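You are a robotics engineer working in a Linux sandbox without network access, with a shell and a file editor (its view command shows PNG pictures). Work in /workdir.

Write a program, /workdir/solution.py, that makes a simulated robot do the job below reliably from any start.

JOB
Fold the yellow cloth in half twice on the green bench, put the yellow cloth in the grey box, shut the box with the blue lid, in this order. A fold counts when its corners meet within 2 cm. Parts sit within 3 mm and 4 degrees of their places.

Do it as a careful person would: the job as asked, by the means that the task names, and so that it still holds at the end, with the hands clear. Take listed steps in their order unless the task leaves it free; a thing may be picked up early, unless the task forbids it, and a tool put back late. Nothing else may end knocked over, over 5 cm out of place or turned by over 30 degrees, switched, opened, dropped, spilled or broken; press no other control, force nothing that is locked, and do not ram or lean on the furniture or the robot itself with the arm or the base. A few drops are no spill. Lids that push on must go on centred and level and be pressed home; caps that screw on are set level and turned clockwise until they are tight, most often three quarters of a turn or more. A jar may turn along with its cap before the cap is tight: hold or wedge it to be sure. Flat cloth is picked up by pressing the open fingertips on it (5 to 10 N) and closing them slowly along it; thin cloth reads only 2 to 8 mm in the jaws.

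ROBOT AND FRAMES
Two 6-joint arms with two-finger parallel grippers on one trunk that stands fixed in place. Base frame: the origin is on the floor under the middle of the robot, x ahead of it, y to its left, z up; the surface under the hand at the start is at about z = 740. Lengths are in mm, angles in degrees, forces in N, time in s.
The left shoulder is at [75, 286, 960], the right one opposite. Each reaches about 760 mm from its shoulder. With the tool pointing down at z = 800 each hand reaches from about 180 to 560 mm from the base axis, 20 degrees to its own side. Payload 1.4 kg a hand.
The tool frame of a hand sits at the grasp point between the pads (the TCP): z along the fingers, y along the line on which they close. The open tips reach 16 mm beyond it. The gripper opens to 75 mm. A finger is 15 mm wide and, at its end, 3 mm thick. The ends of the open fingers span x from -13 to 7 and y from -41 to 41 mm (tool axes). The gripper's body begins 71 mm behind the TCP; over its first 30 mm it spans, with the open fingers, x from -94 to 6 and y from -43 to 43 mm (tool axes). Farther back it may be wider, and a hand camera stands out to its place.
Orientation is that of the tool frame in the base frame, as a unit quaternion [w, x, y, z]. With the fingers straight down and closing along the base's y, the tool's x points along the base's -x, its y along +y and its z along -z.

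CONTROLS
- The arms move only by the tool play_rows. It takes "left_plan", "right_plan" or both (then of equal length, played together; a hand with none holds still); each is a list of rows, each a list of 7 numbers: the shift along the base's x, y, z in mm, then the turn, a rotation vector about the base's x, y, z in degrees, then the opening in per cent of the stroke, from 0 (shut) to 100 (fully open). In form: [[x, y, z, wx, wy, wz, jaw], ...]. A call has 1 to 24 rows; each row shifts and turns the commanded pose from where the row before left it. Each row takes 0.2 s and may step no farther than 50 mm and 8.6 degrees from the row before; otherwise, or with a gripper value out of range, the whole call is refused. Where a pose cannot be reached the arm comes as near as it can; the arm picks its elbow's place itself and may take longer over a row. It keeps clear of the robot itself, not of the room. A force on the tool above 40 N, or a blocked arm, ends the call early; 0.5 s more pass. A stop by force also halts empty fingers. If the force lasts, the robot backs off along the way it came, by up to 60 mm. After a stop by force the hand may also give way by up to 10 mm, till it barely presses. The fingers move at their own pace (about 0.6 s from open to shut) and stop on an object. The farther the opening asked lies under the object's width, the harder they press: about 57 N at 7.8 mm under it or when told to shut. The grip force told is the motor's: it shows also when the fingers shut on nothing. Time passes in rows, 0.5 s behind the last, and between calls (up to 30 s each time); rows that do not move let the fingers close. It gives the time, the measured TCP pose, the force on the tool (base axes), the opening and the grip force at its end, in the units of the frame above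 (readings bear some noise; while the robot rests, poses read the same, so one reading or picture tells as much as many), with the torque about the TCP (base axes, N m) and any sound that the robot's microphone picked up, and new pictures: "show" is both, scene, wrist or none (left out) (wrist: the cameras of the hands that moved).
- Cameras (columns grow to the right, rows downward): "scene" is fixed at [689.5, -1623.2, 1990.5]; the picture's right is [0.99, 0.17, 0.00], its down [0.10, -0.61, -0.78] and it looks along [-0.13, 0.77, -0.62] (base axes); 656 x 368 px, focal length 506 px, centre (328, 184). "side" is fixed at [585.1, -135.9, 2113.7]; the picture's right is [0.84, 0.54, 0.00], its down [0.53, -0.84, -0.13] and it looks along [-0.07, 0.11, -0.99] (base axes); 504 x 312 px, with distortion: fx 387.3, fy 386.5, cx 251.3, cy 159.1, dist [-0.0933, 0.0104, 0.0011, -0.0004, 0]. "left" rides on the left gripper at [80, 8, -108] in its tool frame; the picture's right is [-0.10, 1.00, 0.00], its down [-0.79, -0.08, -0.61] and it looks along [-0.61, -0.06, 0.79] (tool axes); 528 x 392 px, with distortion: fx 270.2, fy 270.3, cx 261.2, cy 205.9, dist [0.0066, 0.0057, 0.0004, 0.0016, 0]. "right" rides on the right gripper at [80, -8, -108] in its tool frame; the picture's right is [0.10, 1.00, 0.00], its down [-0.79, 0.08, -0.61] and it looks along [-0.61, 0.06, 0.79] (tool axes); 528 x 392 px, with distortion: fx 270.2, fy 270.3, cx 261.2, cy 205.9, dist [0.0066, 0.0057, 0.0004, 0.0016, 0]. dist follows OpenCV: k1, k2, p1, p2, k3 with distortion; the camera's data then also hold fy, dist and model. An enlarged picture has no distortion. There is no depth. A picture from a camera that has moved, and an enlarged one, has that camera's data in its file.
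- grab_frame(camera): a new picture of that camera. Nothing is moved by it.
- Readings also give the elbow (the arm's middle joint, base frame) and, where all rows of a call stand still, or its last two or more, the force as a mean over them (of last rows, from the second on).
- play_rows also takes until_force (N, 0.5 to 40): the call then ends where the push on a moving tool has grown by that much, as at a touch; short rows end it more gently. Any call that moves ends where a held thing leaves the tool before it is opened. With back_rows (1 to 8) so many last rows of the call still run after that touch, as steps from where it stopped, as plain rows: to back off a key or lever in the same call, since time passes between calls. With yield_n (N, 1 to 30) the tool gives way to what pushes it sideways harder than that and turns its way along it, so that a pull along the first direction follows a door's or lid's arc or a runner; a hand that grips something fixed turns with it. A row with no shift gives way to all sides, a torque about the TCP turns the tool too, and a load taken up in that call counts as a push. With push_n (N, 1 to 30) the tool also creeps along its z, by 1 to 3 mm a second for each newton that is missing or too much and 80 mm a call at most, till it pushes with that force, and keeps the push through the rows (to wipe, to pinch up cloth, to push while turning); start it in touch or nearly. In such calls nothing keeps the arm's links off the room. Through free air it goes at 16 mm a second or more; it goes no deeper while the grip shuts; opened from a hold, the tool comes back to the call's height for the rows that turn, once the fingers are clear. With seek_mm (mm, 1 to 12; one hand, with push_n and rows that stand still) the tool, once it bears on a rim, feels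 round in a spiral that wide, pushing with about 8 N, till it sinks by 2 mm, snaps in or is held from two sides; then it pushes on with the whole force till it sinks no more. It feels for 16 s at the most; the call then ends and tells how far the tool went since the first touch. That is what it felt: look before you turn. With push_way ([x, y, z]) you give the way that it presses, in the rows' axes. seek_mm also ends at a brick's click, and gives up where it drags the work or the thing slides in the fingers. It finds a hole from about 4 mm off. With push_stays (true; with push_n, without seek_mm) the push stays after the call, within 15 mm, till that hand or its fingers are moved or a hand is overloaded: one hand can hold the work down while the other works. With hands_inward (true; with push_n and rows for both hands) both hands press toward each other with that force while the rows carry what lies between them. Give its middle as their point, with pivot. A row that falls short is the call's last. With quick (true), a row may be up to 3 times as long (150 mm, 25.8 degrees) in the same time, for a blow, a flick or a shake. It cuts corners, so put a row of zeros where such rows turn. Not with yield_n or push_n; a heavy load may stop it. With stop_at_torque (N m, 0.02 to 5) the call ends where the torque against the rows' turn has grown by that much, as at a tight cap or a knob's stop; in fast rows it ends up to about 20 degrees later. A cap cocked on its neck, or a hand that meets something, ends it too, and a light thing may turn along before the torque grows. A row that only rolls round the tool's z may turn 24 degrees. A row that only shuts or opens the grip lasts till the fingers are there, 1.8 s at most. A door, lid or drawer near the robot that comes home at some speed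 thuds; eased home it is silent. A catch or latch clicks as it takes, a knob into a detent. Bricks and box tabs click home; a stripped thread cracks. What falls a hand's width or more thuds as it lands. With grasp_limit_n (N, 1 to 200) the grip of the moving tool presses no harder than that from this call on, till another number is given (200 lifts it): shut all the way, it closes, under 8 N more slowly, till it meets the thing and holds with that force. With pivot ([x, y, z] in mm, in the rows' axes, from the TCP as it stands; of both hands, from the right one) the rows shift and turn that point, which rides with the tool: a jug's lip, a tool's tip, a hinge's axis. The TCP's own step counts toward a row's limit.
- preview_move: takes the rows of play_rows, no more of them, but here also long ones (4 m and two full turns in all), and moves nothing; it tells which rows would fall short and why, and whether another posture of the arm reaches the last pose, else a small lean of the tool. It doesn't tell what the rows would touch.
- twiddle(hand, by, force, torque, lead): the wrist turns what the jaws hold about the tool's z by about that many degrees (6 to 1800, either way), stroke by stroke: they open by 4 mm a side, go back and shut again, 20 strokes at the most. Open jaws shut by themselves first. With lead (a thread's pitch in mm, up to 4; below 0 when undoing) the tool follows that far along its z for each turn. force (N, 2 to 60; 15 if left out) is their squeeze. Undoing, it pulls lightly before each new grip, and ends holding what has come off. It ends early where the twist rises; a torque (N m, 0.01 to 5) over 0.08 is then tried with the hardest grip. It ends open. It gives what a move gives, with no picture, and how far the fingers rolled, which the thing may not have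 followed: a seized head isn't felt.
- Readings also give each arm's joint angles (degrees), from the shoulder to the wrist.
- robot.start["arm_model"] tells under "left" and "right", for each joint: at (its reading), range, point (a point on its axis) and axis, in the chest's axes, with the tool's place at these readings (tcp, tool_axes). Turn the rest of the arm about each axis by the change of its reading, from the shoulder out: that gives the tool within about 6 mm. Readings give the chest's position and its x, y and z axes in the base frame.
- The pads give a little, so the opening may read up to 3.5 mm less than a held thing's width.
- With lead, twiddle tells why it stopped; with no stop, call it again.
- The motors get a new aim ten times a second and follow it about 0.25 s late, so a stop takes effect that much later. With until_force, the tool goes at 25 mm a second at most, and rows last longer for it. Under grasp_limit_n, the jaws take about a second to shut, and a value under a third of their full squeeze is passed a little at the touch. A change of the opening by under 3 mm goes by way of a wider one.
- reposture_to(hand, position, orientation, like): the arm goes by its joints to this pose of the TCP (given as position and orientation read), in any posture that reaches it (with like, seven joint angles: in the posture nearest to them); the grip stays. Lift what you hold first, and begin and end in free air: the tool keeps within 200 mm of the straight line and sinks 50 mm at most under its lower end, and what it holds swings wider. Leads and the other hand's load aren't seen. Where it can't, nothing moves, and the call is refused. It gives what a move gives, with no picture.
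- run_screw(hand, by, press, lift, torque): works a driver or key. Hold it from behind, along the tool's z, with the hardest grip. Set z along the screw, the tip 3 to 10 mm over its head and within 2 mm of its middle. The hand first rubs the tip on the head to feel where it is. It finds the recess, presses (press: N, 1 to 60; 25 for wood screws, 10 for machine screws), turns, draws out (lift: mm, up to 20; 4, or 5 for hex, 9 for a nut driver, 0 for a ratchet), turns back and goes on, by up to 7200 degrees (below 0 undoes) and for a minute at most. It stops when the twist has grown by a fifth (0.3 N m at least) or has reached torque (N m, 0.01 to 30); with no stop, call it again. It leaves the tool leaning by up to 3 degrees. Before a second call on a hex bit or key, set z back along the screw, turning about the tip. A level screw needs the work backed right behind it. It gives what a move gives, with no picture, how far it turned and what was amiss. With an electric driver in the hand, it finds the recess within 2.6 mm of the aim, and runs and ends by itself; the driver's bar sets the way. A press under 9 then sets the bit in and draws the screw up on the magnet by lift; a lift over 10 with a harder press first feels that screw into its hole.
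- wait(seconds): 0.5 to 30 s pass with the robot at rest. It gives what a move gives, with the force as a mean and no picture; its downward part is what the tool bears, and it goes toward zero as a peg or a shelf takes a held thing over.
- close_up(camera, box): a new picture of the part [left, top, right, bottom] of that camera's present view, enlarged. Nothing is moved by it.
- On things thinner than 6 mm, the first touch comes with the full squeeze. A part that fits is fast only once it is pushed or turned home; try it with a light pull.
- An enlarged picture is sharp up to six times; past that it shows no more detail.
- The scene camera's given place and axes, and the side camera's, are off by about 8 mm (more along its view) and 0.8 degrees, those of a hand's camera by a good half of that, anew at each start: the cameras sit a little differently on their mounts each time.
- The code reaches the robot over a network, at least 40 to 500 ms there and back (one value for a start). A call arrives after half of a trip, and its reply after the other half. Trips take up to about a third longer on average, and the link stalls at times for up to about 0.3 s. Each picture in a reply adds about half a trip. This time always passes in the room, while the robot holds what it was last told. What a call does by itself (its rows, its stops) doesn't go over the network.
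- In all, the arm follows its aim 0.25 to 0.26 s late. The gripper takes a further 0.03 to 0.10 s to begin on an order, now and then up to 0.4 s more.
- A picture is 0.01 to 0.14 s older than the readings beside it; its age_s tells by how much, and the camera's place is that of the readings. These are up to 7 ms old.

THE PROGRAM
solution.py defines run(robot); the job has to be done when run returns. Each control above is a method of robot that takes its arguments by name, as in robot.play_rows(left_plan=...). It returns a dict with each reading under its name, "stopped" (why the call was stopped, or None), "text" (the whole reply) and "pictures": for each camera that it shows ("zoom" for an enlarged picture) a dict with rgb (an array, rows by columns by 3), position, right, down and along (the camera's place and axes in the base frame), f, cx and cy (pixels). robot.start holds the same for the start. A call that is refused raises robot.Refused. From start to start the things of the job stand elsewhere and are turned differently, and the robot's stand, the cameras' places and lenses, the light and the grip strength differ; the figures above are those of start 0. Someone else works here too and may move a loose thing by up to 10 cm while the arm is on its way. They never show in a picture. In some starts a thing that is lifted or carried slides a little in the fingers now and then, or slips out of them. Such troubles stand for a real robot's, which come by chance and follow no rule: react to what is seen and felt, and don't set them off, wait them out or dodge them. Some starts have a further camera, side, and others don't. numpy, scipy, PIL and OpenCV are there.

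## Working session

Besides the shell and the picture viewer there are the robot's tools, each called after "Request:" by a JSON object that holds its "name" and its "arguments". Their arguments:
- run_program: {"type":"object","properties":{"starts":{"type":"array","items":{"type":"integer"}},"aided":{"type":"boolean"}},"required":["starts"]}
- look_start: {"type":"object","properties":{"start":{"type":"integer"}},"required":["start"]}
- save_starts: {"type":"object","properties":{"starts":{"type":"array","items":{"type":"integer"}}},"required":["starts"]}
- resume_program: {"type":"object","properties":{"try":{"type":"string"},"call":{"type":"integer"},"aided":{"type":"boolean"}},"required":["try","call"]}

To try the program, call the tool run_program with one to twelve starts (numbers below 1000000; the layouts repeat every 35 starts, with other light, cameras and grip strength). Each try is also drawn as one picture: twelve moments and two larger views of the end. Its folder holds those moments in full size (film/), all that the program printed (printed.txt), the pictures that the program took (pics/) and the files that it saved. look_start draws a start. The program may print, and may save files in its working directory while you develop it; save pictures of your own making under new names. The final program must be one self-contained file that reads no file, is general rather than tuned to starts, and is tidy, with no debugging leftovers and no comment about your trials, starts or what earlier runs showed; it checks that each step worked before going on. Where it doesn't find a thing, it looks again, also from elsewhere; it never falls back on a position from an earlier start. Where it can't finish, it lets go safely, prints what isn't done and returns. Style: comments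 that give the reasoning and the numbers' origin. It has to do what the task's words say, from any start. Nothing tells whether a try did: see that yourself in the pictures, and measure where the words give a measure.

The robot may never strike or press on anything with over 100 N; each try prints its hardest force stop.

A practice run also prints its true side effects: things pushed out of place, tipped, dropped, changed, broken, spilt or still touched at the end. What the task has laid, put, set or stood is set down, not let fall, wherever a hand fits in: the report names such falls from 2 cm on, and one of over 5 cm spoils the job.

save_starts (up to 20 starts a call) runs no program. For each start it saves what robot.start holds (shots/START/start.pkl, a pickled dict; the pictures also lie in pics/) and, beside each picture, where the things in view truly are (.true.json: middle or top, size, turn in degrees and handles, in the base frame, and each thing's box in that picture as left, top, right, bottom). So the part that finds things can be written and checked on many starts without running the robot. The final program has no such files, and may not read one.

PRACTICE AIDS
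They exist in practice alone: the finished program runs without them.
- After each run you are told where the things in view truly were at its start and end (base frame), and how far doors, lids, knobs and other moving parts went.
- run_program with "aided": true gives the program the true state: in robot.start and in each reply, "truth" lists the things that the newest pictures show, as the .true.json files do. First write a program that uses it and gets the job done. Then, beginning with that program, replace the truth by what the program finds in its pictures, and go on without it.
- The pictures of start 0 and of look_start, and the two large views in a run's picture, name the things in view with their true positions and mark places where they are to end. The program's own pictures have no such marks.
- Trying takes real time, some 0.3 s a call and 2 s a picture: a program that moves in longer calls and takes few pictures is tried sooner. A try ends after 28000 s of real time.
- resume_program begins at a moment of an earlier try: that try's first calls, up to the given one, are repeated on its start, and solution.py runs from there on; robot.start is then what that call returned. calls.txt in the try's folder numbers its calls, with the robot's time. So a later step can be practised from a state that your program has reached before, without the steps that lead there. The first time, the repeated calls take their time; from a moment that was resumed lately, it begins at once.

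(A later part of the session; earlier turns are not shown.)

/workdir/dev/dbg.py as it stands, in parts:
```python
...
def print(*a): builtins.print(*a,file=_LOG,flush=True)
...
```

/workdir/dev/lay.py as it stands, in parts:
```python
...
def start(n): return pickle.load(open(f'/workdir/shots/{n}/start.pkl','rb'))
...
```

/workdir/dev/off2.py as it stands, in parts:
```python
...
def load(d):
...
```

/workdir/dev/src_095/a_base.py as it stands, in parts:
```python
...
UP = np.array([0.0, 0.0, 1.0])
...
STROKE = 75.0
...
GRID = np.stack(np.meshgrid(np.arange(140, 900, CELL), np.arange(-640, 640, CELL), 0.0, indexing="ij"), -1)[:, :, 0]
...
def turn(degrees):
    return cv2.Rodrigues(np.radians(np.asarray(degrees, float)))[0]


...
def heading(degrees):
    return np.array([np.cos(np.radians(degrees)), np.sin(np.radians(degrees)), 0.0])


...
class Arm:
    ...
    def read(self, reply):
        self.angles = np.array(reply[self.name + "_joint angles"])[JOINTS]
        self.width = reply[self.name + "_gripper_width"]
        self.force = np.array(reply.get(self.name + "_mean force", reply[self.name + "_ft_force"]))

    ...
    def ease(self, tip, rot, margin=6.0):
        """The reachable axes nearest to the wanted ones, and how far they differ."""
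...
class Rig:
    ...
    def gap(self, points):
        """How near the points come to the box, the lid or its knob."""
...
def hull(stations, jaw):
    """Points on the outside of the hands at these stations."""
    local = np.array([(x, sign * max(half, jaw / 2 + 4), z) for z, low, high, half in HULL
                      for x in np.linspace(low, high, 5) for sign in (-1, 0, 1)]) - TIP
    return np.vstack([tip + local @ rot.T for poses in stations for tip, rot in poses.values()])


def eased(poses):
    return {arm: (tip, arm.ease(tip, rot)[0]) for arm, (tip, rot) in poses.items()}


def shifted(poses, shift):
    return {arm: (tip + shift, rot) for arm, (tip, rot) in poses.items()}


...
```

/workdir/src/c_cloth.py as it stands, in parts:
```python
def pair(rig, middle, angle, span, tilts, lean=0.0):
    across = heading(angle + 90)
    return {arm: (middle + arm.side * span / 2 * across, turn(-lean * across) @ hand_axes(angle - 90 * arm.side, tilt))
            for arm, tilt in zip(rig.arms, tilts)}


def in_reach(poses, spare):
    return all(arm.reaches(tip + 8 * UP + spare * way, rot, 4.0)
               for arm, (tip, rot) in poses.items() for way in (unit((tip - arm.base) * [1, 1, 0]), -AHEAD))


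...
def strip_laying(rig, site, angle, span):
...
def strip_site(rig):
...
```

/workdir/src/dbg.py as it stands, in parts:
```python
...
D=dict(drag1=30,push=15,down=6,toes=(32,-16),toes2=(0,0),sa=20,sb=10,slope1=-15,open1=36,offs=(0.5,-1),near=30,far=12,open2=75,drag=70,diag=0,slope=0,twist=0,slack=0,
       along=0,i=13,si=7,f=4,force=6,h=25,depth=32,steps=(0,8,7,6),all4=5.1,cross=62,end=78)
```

```bash
cd /workdir; cat src/dbg.py; cat dev/ev.py; ls runs | tail -15; nproc
```

```text
import pickle, builtins, time
np.set_printoptions(precision=1,suppress=True,linewidth=220,legacy='1.25')
_LOG=open('log.txt','w'); _N=[0]; _T={}
def note(*a): builtins.print(*[round(float(x),2) if isinstance(x,(float,np.floating)) else x for x in a],file=_LOG,flush=True)
def keep(rgb,tag):
    _N[0]+=1; cv2.imwrite(f'z{_N[0]:02d}_{tag}.png',rgb[...,::-1])
def show(rig,tag,arms=None,goal=None):
    for a in arms or rig.arms:
        g=''
        if goal: G=goal[a]; g=('err',a.tip()-G[0],turn_vector(a.pose()[1]@G[1].T))
        note(tag,a.name[0],rig.reply['time_s'],a.tip(),*g,'F',a.force,'w',a.width)
def truth(rig,tag):
    r=rig.robot.grab_frame(camera='right')
    for t in r.get('truth',[]):
        if t['name'] in('blue lid','grey box'): note('  truth',tag,t['name'],t['centre'],t['yaw'],t['tilt'],t['foot_top_z'])
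def draw(rig,views,sheet,tag,marks=(),size=220):
    c=sheet.middle; g=np.stack(np.meshgrid(np.arange(size,-size,-1.),np.arange(size,-size,-1.),2.0,indexing='ij'),-1)[:,:,0]+c
    for v in views:
        px=v.pixels(g).reshape(2*size,2*size,2).astype(np.float32)
        im=cv2.remap(v.rgb,px[...,0],px[...,1],cv2.INTER_CUBIC)
        P=lambda p:(int(size-(p[1]-c[1])),int(size-(p[0]-c[0])))
        for k in range(4):
            for t in np.linspace(0,1,21): cv2.circle(im,P(sheet.on_edge(k,t)),1,(255,0,0),-1)
        for m in marks: cv2.circle(im,P(m),3,(0,0,255),-1)
        keep(im,tag+'_'+(v.arm.name[0] if v.arm else 'f'))
class Counter:
    def __init__(s,robot): s._r=robot; s.n=0; s.t=0
    def __getattr__(s,k):
        v=getattr(s._r,k)
        if callable(v) and k!='Refused':
            def f(**kw):
                s.n+=1; r=v(**kw); s.t=r.get('time_s',s.t)
                for t in r.get('truth',[]):
                    if 'centre' in t:
                        o=_T.get(t['name'])
                        if o is None or np.linalg.norm(np.array(o)-t['centre'])>(1.5 if t['name']=='grey box' else 8):
                            note('  [moved]',s.n,s.t,t['name'],t['centre'],t.get('yaw','')); _T[t['name']]=t['centre']
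                snd=[l for l in r.get('text','').split('\n') if 'sound' in l or 'heard' in l]
                if snd: note('  [sound]',s.n,s.t,snd)
                return r
            return f
        return v
def begin(rig):
    rig.start0=rig.robot.start; rig.robot=Counter(rig.robot); note('cameras',rig.fixed)
LAYOUTS={0: [379.0, -26.0, 392.0, 344.0], 1: [479.0, -72.0, 436.0, 246.0], 2: [447.0, -26.0, 412.0, 326.0], 3: [392.0, 21.0, 432.0, 356.0], 4: [375.0, 2.0, 519.0, 420.0], 5: [485.0, -31.0, 489.0, 315.0], 6: [558.0, -131.0, 626.0, 242.0], 7: [515.0, -38.0, 479.0, 251.0], 8: [514.0, -42.0, 570.0, 317.0], 9: [396.0, -46.0, 459.0, 301.0], 10: [380.0, -56.0, 454.0, 301.0], 11: [448.0, -67.0, 377.0, 327.0], 12: [458.0, -19.0, 472.0, 371.0], 13: [426.0, -17.0, 504.0, 355.0], 14: [416.0, -40.0, 440.0, 389.0], 15: [434.0, -15.0, 448.0, 346.0], 16: [424.0, -136.0, 404.0, 256.0], 17: [499.0, -89.0, 532.0, 323.0], 18: [547.0, -85.0, 544.0, 221.0], 19: [464.0, -10.0, 498.0, 382.0], 20: [449.0, 33.0, 538.0, 372.0], 21: [493.0, -42.0, 443.0, 329.0], 22: [412.0, -37.0, 371.0, 266.0], 23: [369.0, -37.0, 507.0, 324.0], 24: [454.0, -19.0, 629.0, 313.0], 25: [417.0, -14.0, 407.0, 409.0], 26: [469.0, -140.0, 509.0, 220.0], 27: [583.0, 47.0, 559.0, 362.0], 28: [524.0, 39.0, 567.0, 370.0], 29: [447.0, -70.0, 516.0, 322.0], 30: [489.0, -28.0, 411.0, 296.0], 31: [427.0, -10.0, 512.0, 299.0], 32: [478.0, -69.0, 513.0, 307.0], 33: [400.0, 29.0, 527.0, 418.0], 34: [455.0, -25.0, 583.0, 277.0]}
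_E=[]
def which(robot):
    if 'truth' not in robot.start: return -1
    t={k['name']:k for k in robot.start['truth']}; c=[*t['yellow cloth']['centre'][:2],*t['blue lid']['centre'][:2]]
    return min(LAYOUTS,key=lambda n:np.abs(np.array(LAYOUTS[n])-c).sum())
def rect(rig,arm,C,u,w,half,step,z=3,sharp=True):
    """rectified close-up round C; picture up = u, picture left = w"""
    v=View(rig.start0['pictures'][arm.name],arm); px=v.pixels([C+a*half*u+b*half*w for a in(-1,1) for b in(-1,1)])
    box=np.r_[np.maximum(px.min(0)-2,0),np.minimum(px.max(0)+2,[528,392])].astype(int).tolist(); n=int(2*half/step)
    if box[2]-box[0]<12 or box[3]-box[1]<12: return np.zeros((n,n,3),np.uint8)
    z_=View(rig.robot.close_up(camera=arm.name,box=box)['pictures']['zoom'],arm)
    ax=half-step*np.arange(n); g=C+ax[:,None,None]*u+ax[None,:,None]*w+z*UP
    px=z_.pixels(g).reshape(n,n,2).astype(np.float32); im=cv2.remap(z_.rgb,px[...,0],px[...,1],cv2.INTER_CUBIC)
    im=np.clip(im.astype(np.float32)*2.4-1.4*cv2.GaussianBlur(im,(0,0),5),0,255).astype(np.uint8)
    for a in np.arange(5,2*half,10):
        for b in np.arange(5,2*half,10): i,j=int(a/step),int(b/step); im[i:i+2,j:j+2]=(255,0,0)
    return im
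def ev_add(im):
    _E.append(cv2.resize(im,(int(300*im.shape[1]/im.shape[0]),300),interpolation=cv2.INTER_AREA)); cv2.imwrite('ev.png',np.hstack(_E)[...,::-1])
def cz(rig,arm,C,mm):
    v=View(rig.start0['pictures'][arm.name],arm); c=v.pixels(C)[0]; r=mm*v.focal/np.linalg.norm(C-v.place)
    box=[int(max(0,c[0]-r)),int(max(0,c[1]-r)),int(min(528,c[0]+r)),int(min(392,c[1]+r))]
    if box[2]-box[0]<12 or box[3]-box[1]<12: return ev_add(np.zeros((300,300,3),np.uint8))
    pic=rig.robot.close_up(camera=arm.name,box=box)['pictures']['zoom']; im=pic['rgb']; w=View(pic,arm)
    im=np.clip(im.astype(np.float32)*2.4-1.4*cv2.GaussianBlur(im,(0,0),5),0,255).astype(np.uint8)
    L=int(20*w.focal/np.linalg.norm(C-w.place)); im[-14:-10,10:10+L]=(255,0,0); ev_add(im)
def overhead(rig,M,tag):
    p=rig.start0['pictures']['side']; c=View(p).pixels(M)[0]; r=135*p['f']/np.linalg.norm(M-p['position'])
    v=View(rig.robot.close_up(camera='side',box=[int(c[0]-r),int(c[1]-r),int(c[0]+r),int(c[1]+r)])['pictures']['zoom'])
    ax=110-.5*np.arange(440); g=M+ax[:,None,None]*AHEAD+ax[None,:,None]*heading(90)+8*UP
    px=v.pixels(g).reshape(440,440,2).astype(np.float32); cv2.imwrite(f'o_{tag}.png',cv2.remap(v.rgb,px[...,0],px[...,1],cv2.INTER_CUBIC)[...,::-1])
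def low_view(rig,a,C,direction,dist=170,high=85,mm=42):
    best=None
    for dd in (0,8,16,24,32):
      d=direction+dd*(1 if direction<-90 else 0)*a.side
      for yaw in d+np.array([0,15,-15,25,-25,32,-32]):
        for tilt in (30,20,38,10,0):
            rot=hand_axes(yaw,tilt); cam=C*[1,1,0]+UP*(rig.bench+high)-dist*heading(d); tip=cam+rot@(TIP-a.mount[0])
            if tip[2]<rig.bench+32: cam=cam+UP*(rig.bench+32-tip[2]); tip=cam+rot@(TIP-a.mount[0])
            l=(C-cam)@(rot@a.mount[1]); u,v=l[:2]/l[2]
            if l[2]>0 and abs(u)<.72 and -.55<v<.1 and a.reaches(tip,rot,4):
                c=dd*2+cam[2]-rig.bench-high
                if best is None or c<best[0]: best=c,tip,rot
    if best is None: return ev_add(np.zeros((300,450,3),np.uint8))
    g={a:best[1:]}; rig.travel(raised(g,50),75); rig.move([g],90)
    v=View(rig.start0['pictures'][a.name],a); c=v.pixels(C+10*UP)[0]; r=mm*v.focal/((C-v.place)@v.axes[:,2])*1.2
    box=[int(max(0,c[0]-r)),int(max(0,c[1]-r)),int(min(528,c[0]+r)),int(min(392,c[1]+r))]
    w=View(rig.robot.close_up(camera=a.name,box=box)['pictures']['zoom'],a)
    s=unit(C+10*UP-w.place); R=unit(np.cross(s,UP)); U=np.cross(R,s); st=.18
    g_=C+10*UP+(mm-st*np.arange(int(2*mm/st)))[None,:,None]*-R+(27-st*np.arange(300))[:,None,None]*U
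    px=w.pixels(g_).reshape(*g_.shape[:2],2).astype(np.float32); im=cv2.remap(w.rgb,px[...,0],px[...,1],cv2.INTER_CUBIC)
    im=np.clip(im.astype(np.float32)*2.6-1.6*cv2.GaussianBlur(im,(0,0),6),0,255).astype(np.uint8)
    for k in range(0,im.shape[1]-2,1):
        if int(k*st/10)!=int((k+1)*st/10): im[-12:,k:k+2]=(255,0,0); im[:6,k:k+2]=(255,0,0)
    cv2.putText(im,f'{bearing(s):.0f} {np.degrees(np.arcsin(-s[2])):.0f}',(im.shape[1]-90,24),0,.6,(255,255,255),1)
    ev_add(im); rig.move([raised(g,60)],90)
def over_tile(rig,M,u,w,half=32,step=.4):
    p=rig.start0['pictures']['side']; c=View(p).pixels(M)[0]; r=80*p['f']/np.linalg.norm(M-p['position'])
    v=View(rig.robot.close_up(camera='side',box=[int(c[0]-r),int(c[1]-r),int(c[0]+r),int(c[1]+r)])['pictures']['zoom'])
    G=lambda M,h,st:(M+(h-st*np.arange(int(2*h/st)))[:,None,None]*u+(h-st*np.arange(int(2*h/st)))[None,:,None]*w+3*UP)
    g=G(M,55,1.); y=v.at(v.yellow,v.pixels(g)).reshape(g.shape[:2]); pts=g[y]
    if len(pts): M=M+(np.percentile((pts-M)@u,99)-14)*u+(np.percentile((pts-M)@w,99)-14)*w
    g=G(M,half,step); px=v.pixels(g).reshape(*g.shape[:2],2).astype(np.float32); im=cv2.remap(v.rgb,px[...,0],px[...,1],cv2.INTER_CUBIC)
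    return np.clip(im*3.5-2.5*cv2.GaussianBlur(im,(0,0),4),0,255).astype(np.uint8)
def tz(rig, arm, C=None, mm=42):
    C = arm.tip() * [1, 1, 0] + (rig.bench + 8) * UP if C is None else C
    v=View(rig.start0['pictures'][arm.name],arm); c=v.pixels(C)[0]; r=mm*v.focal/((C-v.place)@v.axes[:,2])
    pic=rig.robot.close_up(camera=arm.name,box=[int(max(0,c[0]-r)),int(max(0,c[1]-r*.75)),int(min(528,c[0]+r)),int(min(392,c[1]+r*.75))])['pictures']['zoom']; im=pic['rgb']
    im=np.clip(im.astype(np.float32)*2.6-1.6*cv2.GaussianBlur(im,(0,0),5),0,255).astype(np.uint8); ev_add(im[::-1,::-1])
def ez(rig,arm,w=95):
    v=View(rig.start0['pictures'][arm.name],arm); c=v.pixels(arm.tip())[0]
    pic=rig.robot.close_up(camera=arm.name,box=[int(c[0]-w),int(max(0,c[1]-w*1.3)),int(c[0]+w),int(min(392,c[1]+w*0.7))])['pictures']['zoom']
    ev_add(pic['rgb'])
def setup(rig):
    global P
    robot=rig.robot; begin(rig); V=VAR.get(which(robot),{}); R=np.random.default_rng(int(abs(robot.start['pictures']['scene']['position'][0])*1000)); V={**{k:v[R.integers(len(v))] for k,v in VAR.get('rand',{}).items()},**V}; P={**D,**VAR.get('all',{}),**V}; note('VAR',V)
class Done(BaseException): pass
def stage(rig,n,x): pass
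def sharp(im,s=3): return np.clip(im*3.-2.*cv2.GaussianBlur(im,(0,0),s),0,255).astype(np.uint8)
def dotted(im,n=50):
    for k in range(n//2,im.shape[0],n):
        for j in range(n//2,im.shape[1],n): im[k:k+3,j:j+3]=(255,0,0)
    return im
def whole(rig,M):
    overhead(rig,M,'e'); ev_add(sharp(cv2.imread('o_e.png')[...,::-1]))
def homes(rig): rig.travel({b:rig.home(b) for b in rig.arms})
def top_view(rig,C,yaw=30):
    a=rig.right
    rig.travel({a:viewpoint(a,C,220,yaw,-18,18)},75); rig.hold([a],[75])
    ev_add(rect(rig,a,C,AHEAD,heading(90),37.5,.25,5))
D=dict(drag1=30,push=15,down=6,toes=(32,-16),toes2=(0,0),sa=20,sb=10,slope1=-15,open1=36,offs=(0.5,-1),near=30,far=12,open2=75,drag=70,diag=0,slope=0,twist=0,slack=0,
       along=0,i=13,si=7,f=4,force=6,h=25,depth=32,steps=(0,8,7,6),all4=5.1,cross=62,end=78)
import sys,glob,cv2,numpy as np,os
runs=sorted(os.listdir('/workdir/runs')); n=sys.argv[1] if len(sys.argv)>1 and sys.argv[1]!='-' else runs[-1][:3]
ds=sorted(glob.glob(f'/workdir/runs/{n}_*'),key=lambda d:int(d.split('start')[-1]))
if len(sys.argv)>2: ds=ds[int(sys.argv[2]):int(sys.argv[3])]
ims=[]
for d in ds:
    if os.path.exists(d+'/ev.png'):
        im=cv2.imread(d+'/ev.png'); im=cv2.resize(im,None,fx=float(os.environ.get("S",.7)),fy=float(os.environ.get("S",.7)),interpolation=cv2.INTER_AREA); cv2.putText(im,d.split('start')[-1],(3,20),0,0.7,(255,255,255),2); ims.append(im[:,:int(os.environ.get("X",1900))])
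W=max(i.shape[1] for i in ims); ims=[np.pad(i,((0,3),(0,W+4-i.shape[1]),(0,0))) for i in ims]
c=max(1,1750//W)
while len(ims)%c: ims.append(ims[0]*0)
cv2.imwrite('/workdir/dev/m.png',np.vstack([np.hstack(ims[k:k+c]) for k in range(0,len(ims),c)]))
101_start4
101_start8
101_start9
102_start1
102_start10
102_start12
102_start13
102_start14
102_start2
102_start22
102_start23
102_start3
102_start4
102_start8
102_start9
2
```

```bash
cd /workdir; S=.75 X=2400 python3 dev/ev.py 102 0 12; cat runs/102_start1/log.txt | cut -c1-220 | tail -30; cat dev/_p.py
```

```text
cameras ['scene', 'side']
VAR {}
  [moved] 1 0 yellow cloth [479.0, -72.0, 741.0] 
  [moved] 1 0 blue lid [436.0, 246.0, 758.0] 1.0
  [moved] 1 0 grey box [450.0, -370.0, 762.0] -90.0
calibrate 739.09 [0.11, 0.12, 0.14, 0.13, 0.15, 0.12, 0.12, 0.13, 0.12, 0.13] 0.65 12
spot box 0.64 (array([ 448. , -368. ,  784.1]), 0.0)
spot lid 0.68 (array([436. , 240. , 748.1]), 0.0)
TROUBLE fold there is no room to lay the cloth
VAR={1:dict(),2:dict(pw=64),3:dict(pw=64),4:dict(pw=64,share=.68),8:dict(share=.68),9:dict(pw=75),10:dict(pw=64,rdrag=70),12:dict(pw=64,sym=1),13:dict(pw=64,share=.35),14:dict(pw=40),22:dict(pw=64,rdrag=0),23:dict(pw=75,share=.62)}
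```

View /workdir/dev/m.png

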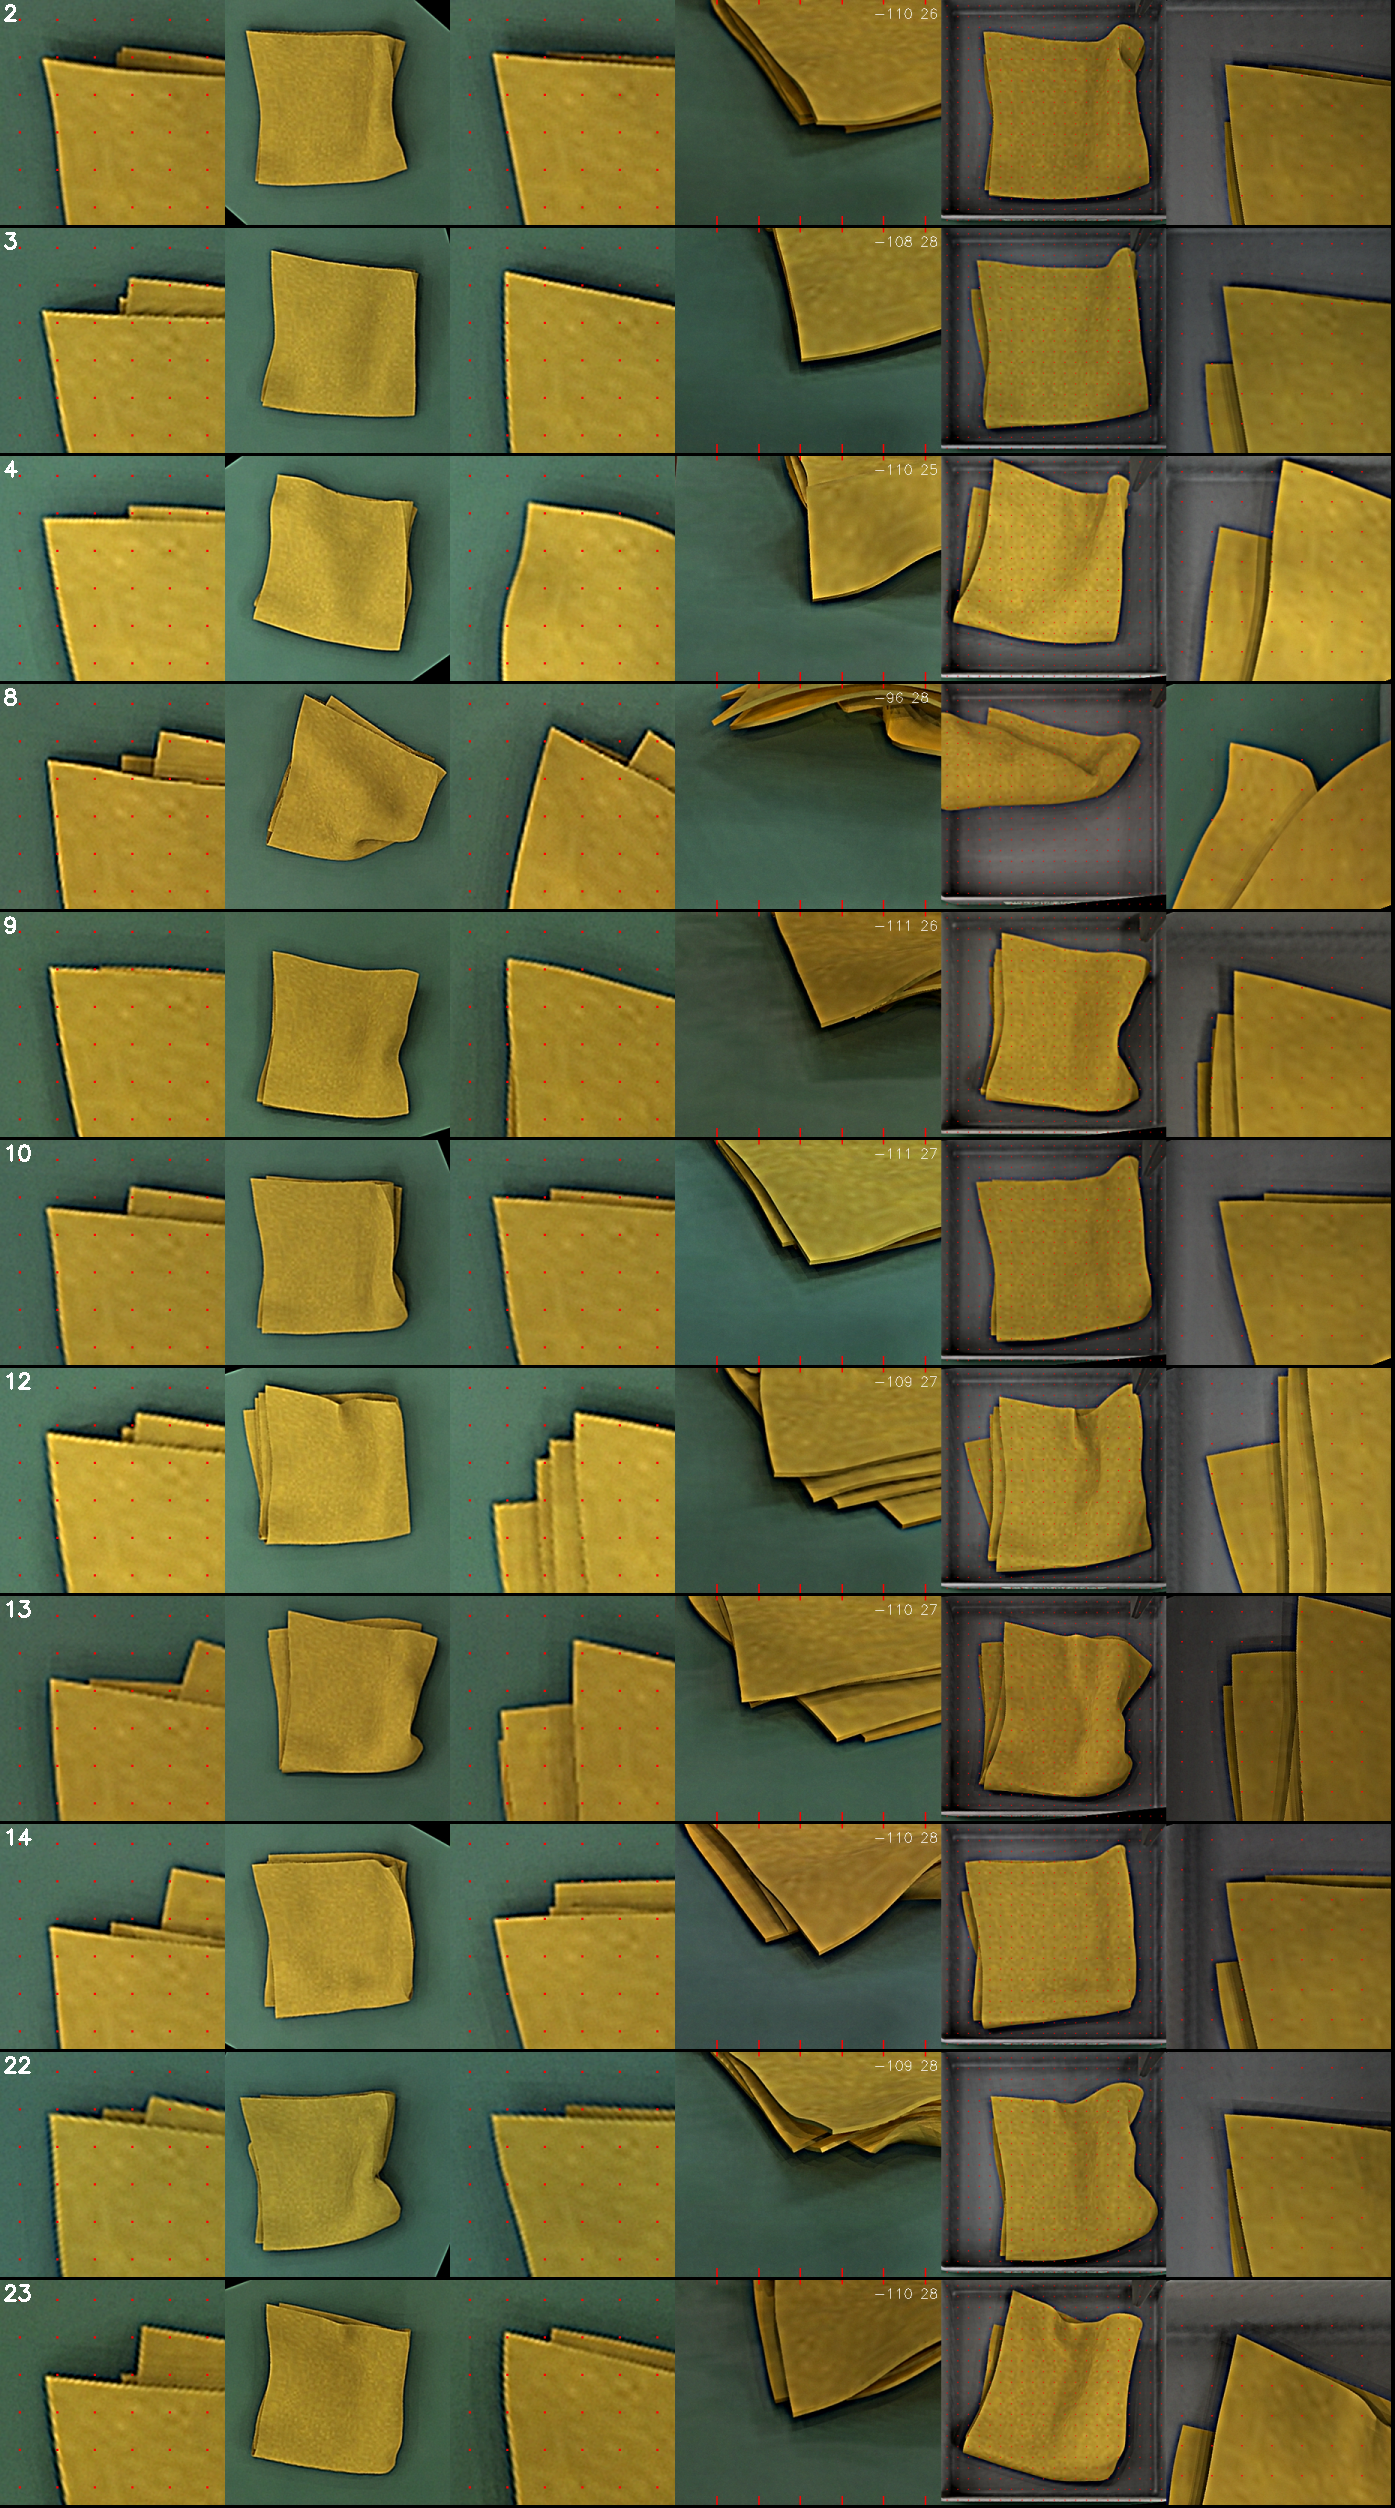

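```bash
cd /workdir; ls shots | tr '\n' ' '; cat > dev/off3.py <<'EOF'
import pickle,sys,json,glob,os
os.chdir('/tmp')
src=''.join(open('/workdir/src/'+f).read() for f in ('a_base.py','b_job.py','c_cloth.py','d_lid.py','dbg.py'))
exec(src); D.update(pt=(30,12),ct=24); P=D
class R:
    def __init__(s,n): s.start=pickle.load(open(f'/workdir/shots/{n}/start.pkl','rb'))
    def preview_move(s,**k): return {'text':''}
def mk(n):
    rig=Rig(R(n)); t={k['name']:k for f in glob.glob(f'/workdir/shots/{n}/pics/*.true.json') for k in (lambda j:j if isinstance(j,list) else j.get('things',j.get('truth')))(json.load(open(f)))}
    rig.size=303.; 
    for nm,k,z in (('box','grey box',785),('lid','blue lid',749)):
        rig.places[nm]=(np.r_[t[k]['centre'][:2],z],turn(UP*t[k]['yaw']))
    e=t['grey box']['centre'][0]-210
    rig.free=(GRID[...,0]>e)&(rig.free==rig.free)
    for nm,h in (('box',100),('lid',102)):
        p=rig.places[nm]; rig.free&=np.abs(((GRID-p[0])@p[1])[...,:2]).max(-1)>h
    return rig,t
if __name__=='__main__':
    rig,t=mk(int(sys.argv[1])); rig.places['lid'][0][1]-=float(sys.argv[2]); print(rig.places)
    size=rig.size
    for angle in (-35,-40,-45,-50,-55):
      print(angle)
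      for x in range(380,510,20):
        row=''
        for y in range(-100,110,20):
            site=np.array([x,y,740.])
            grips = pair(rig, site + UP, angle + 90, size / 2 - 15, (P["near"], P["far"]))
            g=rig.gap(hull([grips], STROKE))>15; r=in_reach(grips,12)
            path = strip_laying(rig, site, angle, size - 16); path.append(shifted(path[-1], 30 * heading(angle) - 10 * UP))
            if not (g and r): row+='   '+('g' if not g else ' ')+('r' if not r else ' ')+'    '; continue
            st=[max(arm.ease(*pose)[1] for arm,pose in poses.items()) for poses in path]
            row+=f'{max(st):4.0f}/{rig.gap(hull([eased(p) for p in path],30)):3.0f} '
        print(x,row)
EOF
python3 dev/off3.py 1 6
```

```text
0 1 10 11 12 13 14 15 16 17 18 19 2 20 21 22 23 24 25 26 27 28 29 3 30 31 32 33 34 4 5 6 7 8 9 {'cloth': None, 'box': (array([ 450., -370.,  785.]), array([[ 0.,  1.,  0.],
       [-1.,  0.,  0.],
       [ 0.,  0.,  1.]])), 'lid': (array([436., 240., 749.]), array([[ 1., -0.,  0.],
       [ 0.,  1.,  0.],
       [ 0.,  0.,  1.]]))}
-35
380     r        r        r        r        r        r        r        r       gr       gr       gr    
400     r        r        r        r      20/ 34   20/ 38   21/ 22    g        g        gr       gr    
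420     r        r        r        r        r      23/ 38   20/ 23    g        gr       gr       gr    
440     r        r        r        r        r      25/ 37     r        r       gr       gr       gr    
460     r        r        r        r        r        r        r        r       gr       gr       gr    
480     r        r        r        r        r        r        r        r       gr       gr       gr    
500     r        r        r        r        r        r        r        r       gr       gr       gr    
-40
380     r        r        r        r        r        r        r       gr       gr       gr       gr    
400     r        r      26/  6   25/ 17   25/ 34   23/ 41   39/ 29    g        g        g        gr    
420     r        r      30/  6   30/ 17   26/ 34   25/ 41   25/ 27    g        gr       gr       gr    
440     r        r        r      35/ 17   30/ 34   30/ 41   28/ 28    gr       gr       gr       gr    
460     r        r        r      36/ 17   35/ 34     r        r       gr       gr       gr       gr    
480     r        r        r        r        r        r        r       gr       gr       gr       gr    
500     r        r        r        r        r        r        r       gr       gr       gr       gr    
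-45
380   32/-16   35/ -6  inf/  8  inf/ 21  inf/ 35  inf/ 43  inf/ 35    g        g        g        g     
400   35/-22   32/-12   30/  8   28/ 20   27/ 34   31/ 43  inf/ 35    g        g        g        gr    
420   40/-22   35/-12   35/  8   30/ 20   30/ 34   28/ 43   25/ 34    g        g        gr       gr    
440     r      40/-12   39/  8   35/ 20   35/ 34   30/ 43   30/ 33    gr       gr       gr       gr    
460     r      45/-12   40/  8   40/ 20   39/ 34   35/ 43     r       gr       gr       gr       gr    
480     r        r      45/  8   45/ 20     r        r        r       gr       gr       gr       gr    
500     r        r        r        r        r        r        r       gr       gr       gr       gr    
-50
380   35/-11  inf/  1  inf/ 18  inf/ 33  inf/ 45  inf/ 54  inf/ 42    g        g        g        g     
400   37/-16   35/ -4   32/ 12   30/ 24   31/ 36  inf/ 46  inf/ 41    g        g        g        g     
420   40/-19   40/ -8   35/  9   35/ 23   30/ 35   30/ 46   30/ 41    g        g        gr       gr    
440   45/-19   44/ -8   40/  9   39/ 23   35/ 35   35/ 46   30/ 42    g        gr       gr       gr    
460   50/-19   47/ -8   45/  9   40/ 23   40/ 35   39/ 46     r       gr       gr       gr       gr    
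480  inf/-19   50/ -8   50/  9   45/ 23   45/ 35     r        r       gr       gr       gr       gr    
500  inf/-19  inf/ -8     r        r        r        r        r       gr       gr       gr       gr    
-55
380  inf/ -8  inf/  7  inf/ 26  inf/ 43  inf/ 51  inf/ 63  inf/ 50    g        g        g        g     
400   40/-11   37/  4   35/ 19   31/ 36  inf/ 47  inf/ 58  inf/ 50    g        g        g        g     
420   45/-15   40/ -3   40/ 13   35/ 29   35/ 38   30/ 51   30/ 50    g        g        g        gr    
440   50/-17   45/ -3   44/ 11   40/ 29   39/ 37   35/ 50   35/ 51    g        g        gr       gr    
460   55/-17   50/ -3   45/ 11   45/ 29   40/ 37   40/ 50   39/ 59    gr       gr       gr       gr    
480  inf/-17  inf/ -3   50/ 11   50/ 29   45/ 37     r        r       gr       gr       gr       gr    
500  inf/-17  inf/ -3  inf/ 11     r        r        r        r       gr       gr       gr       gr    
```

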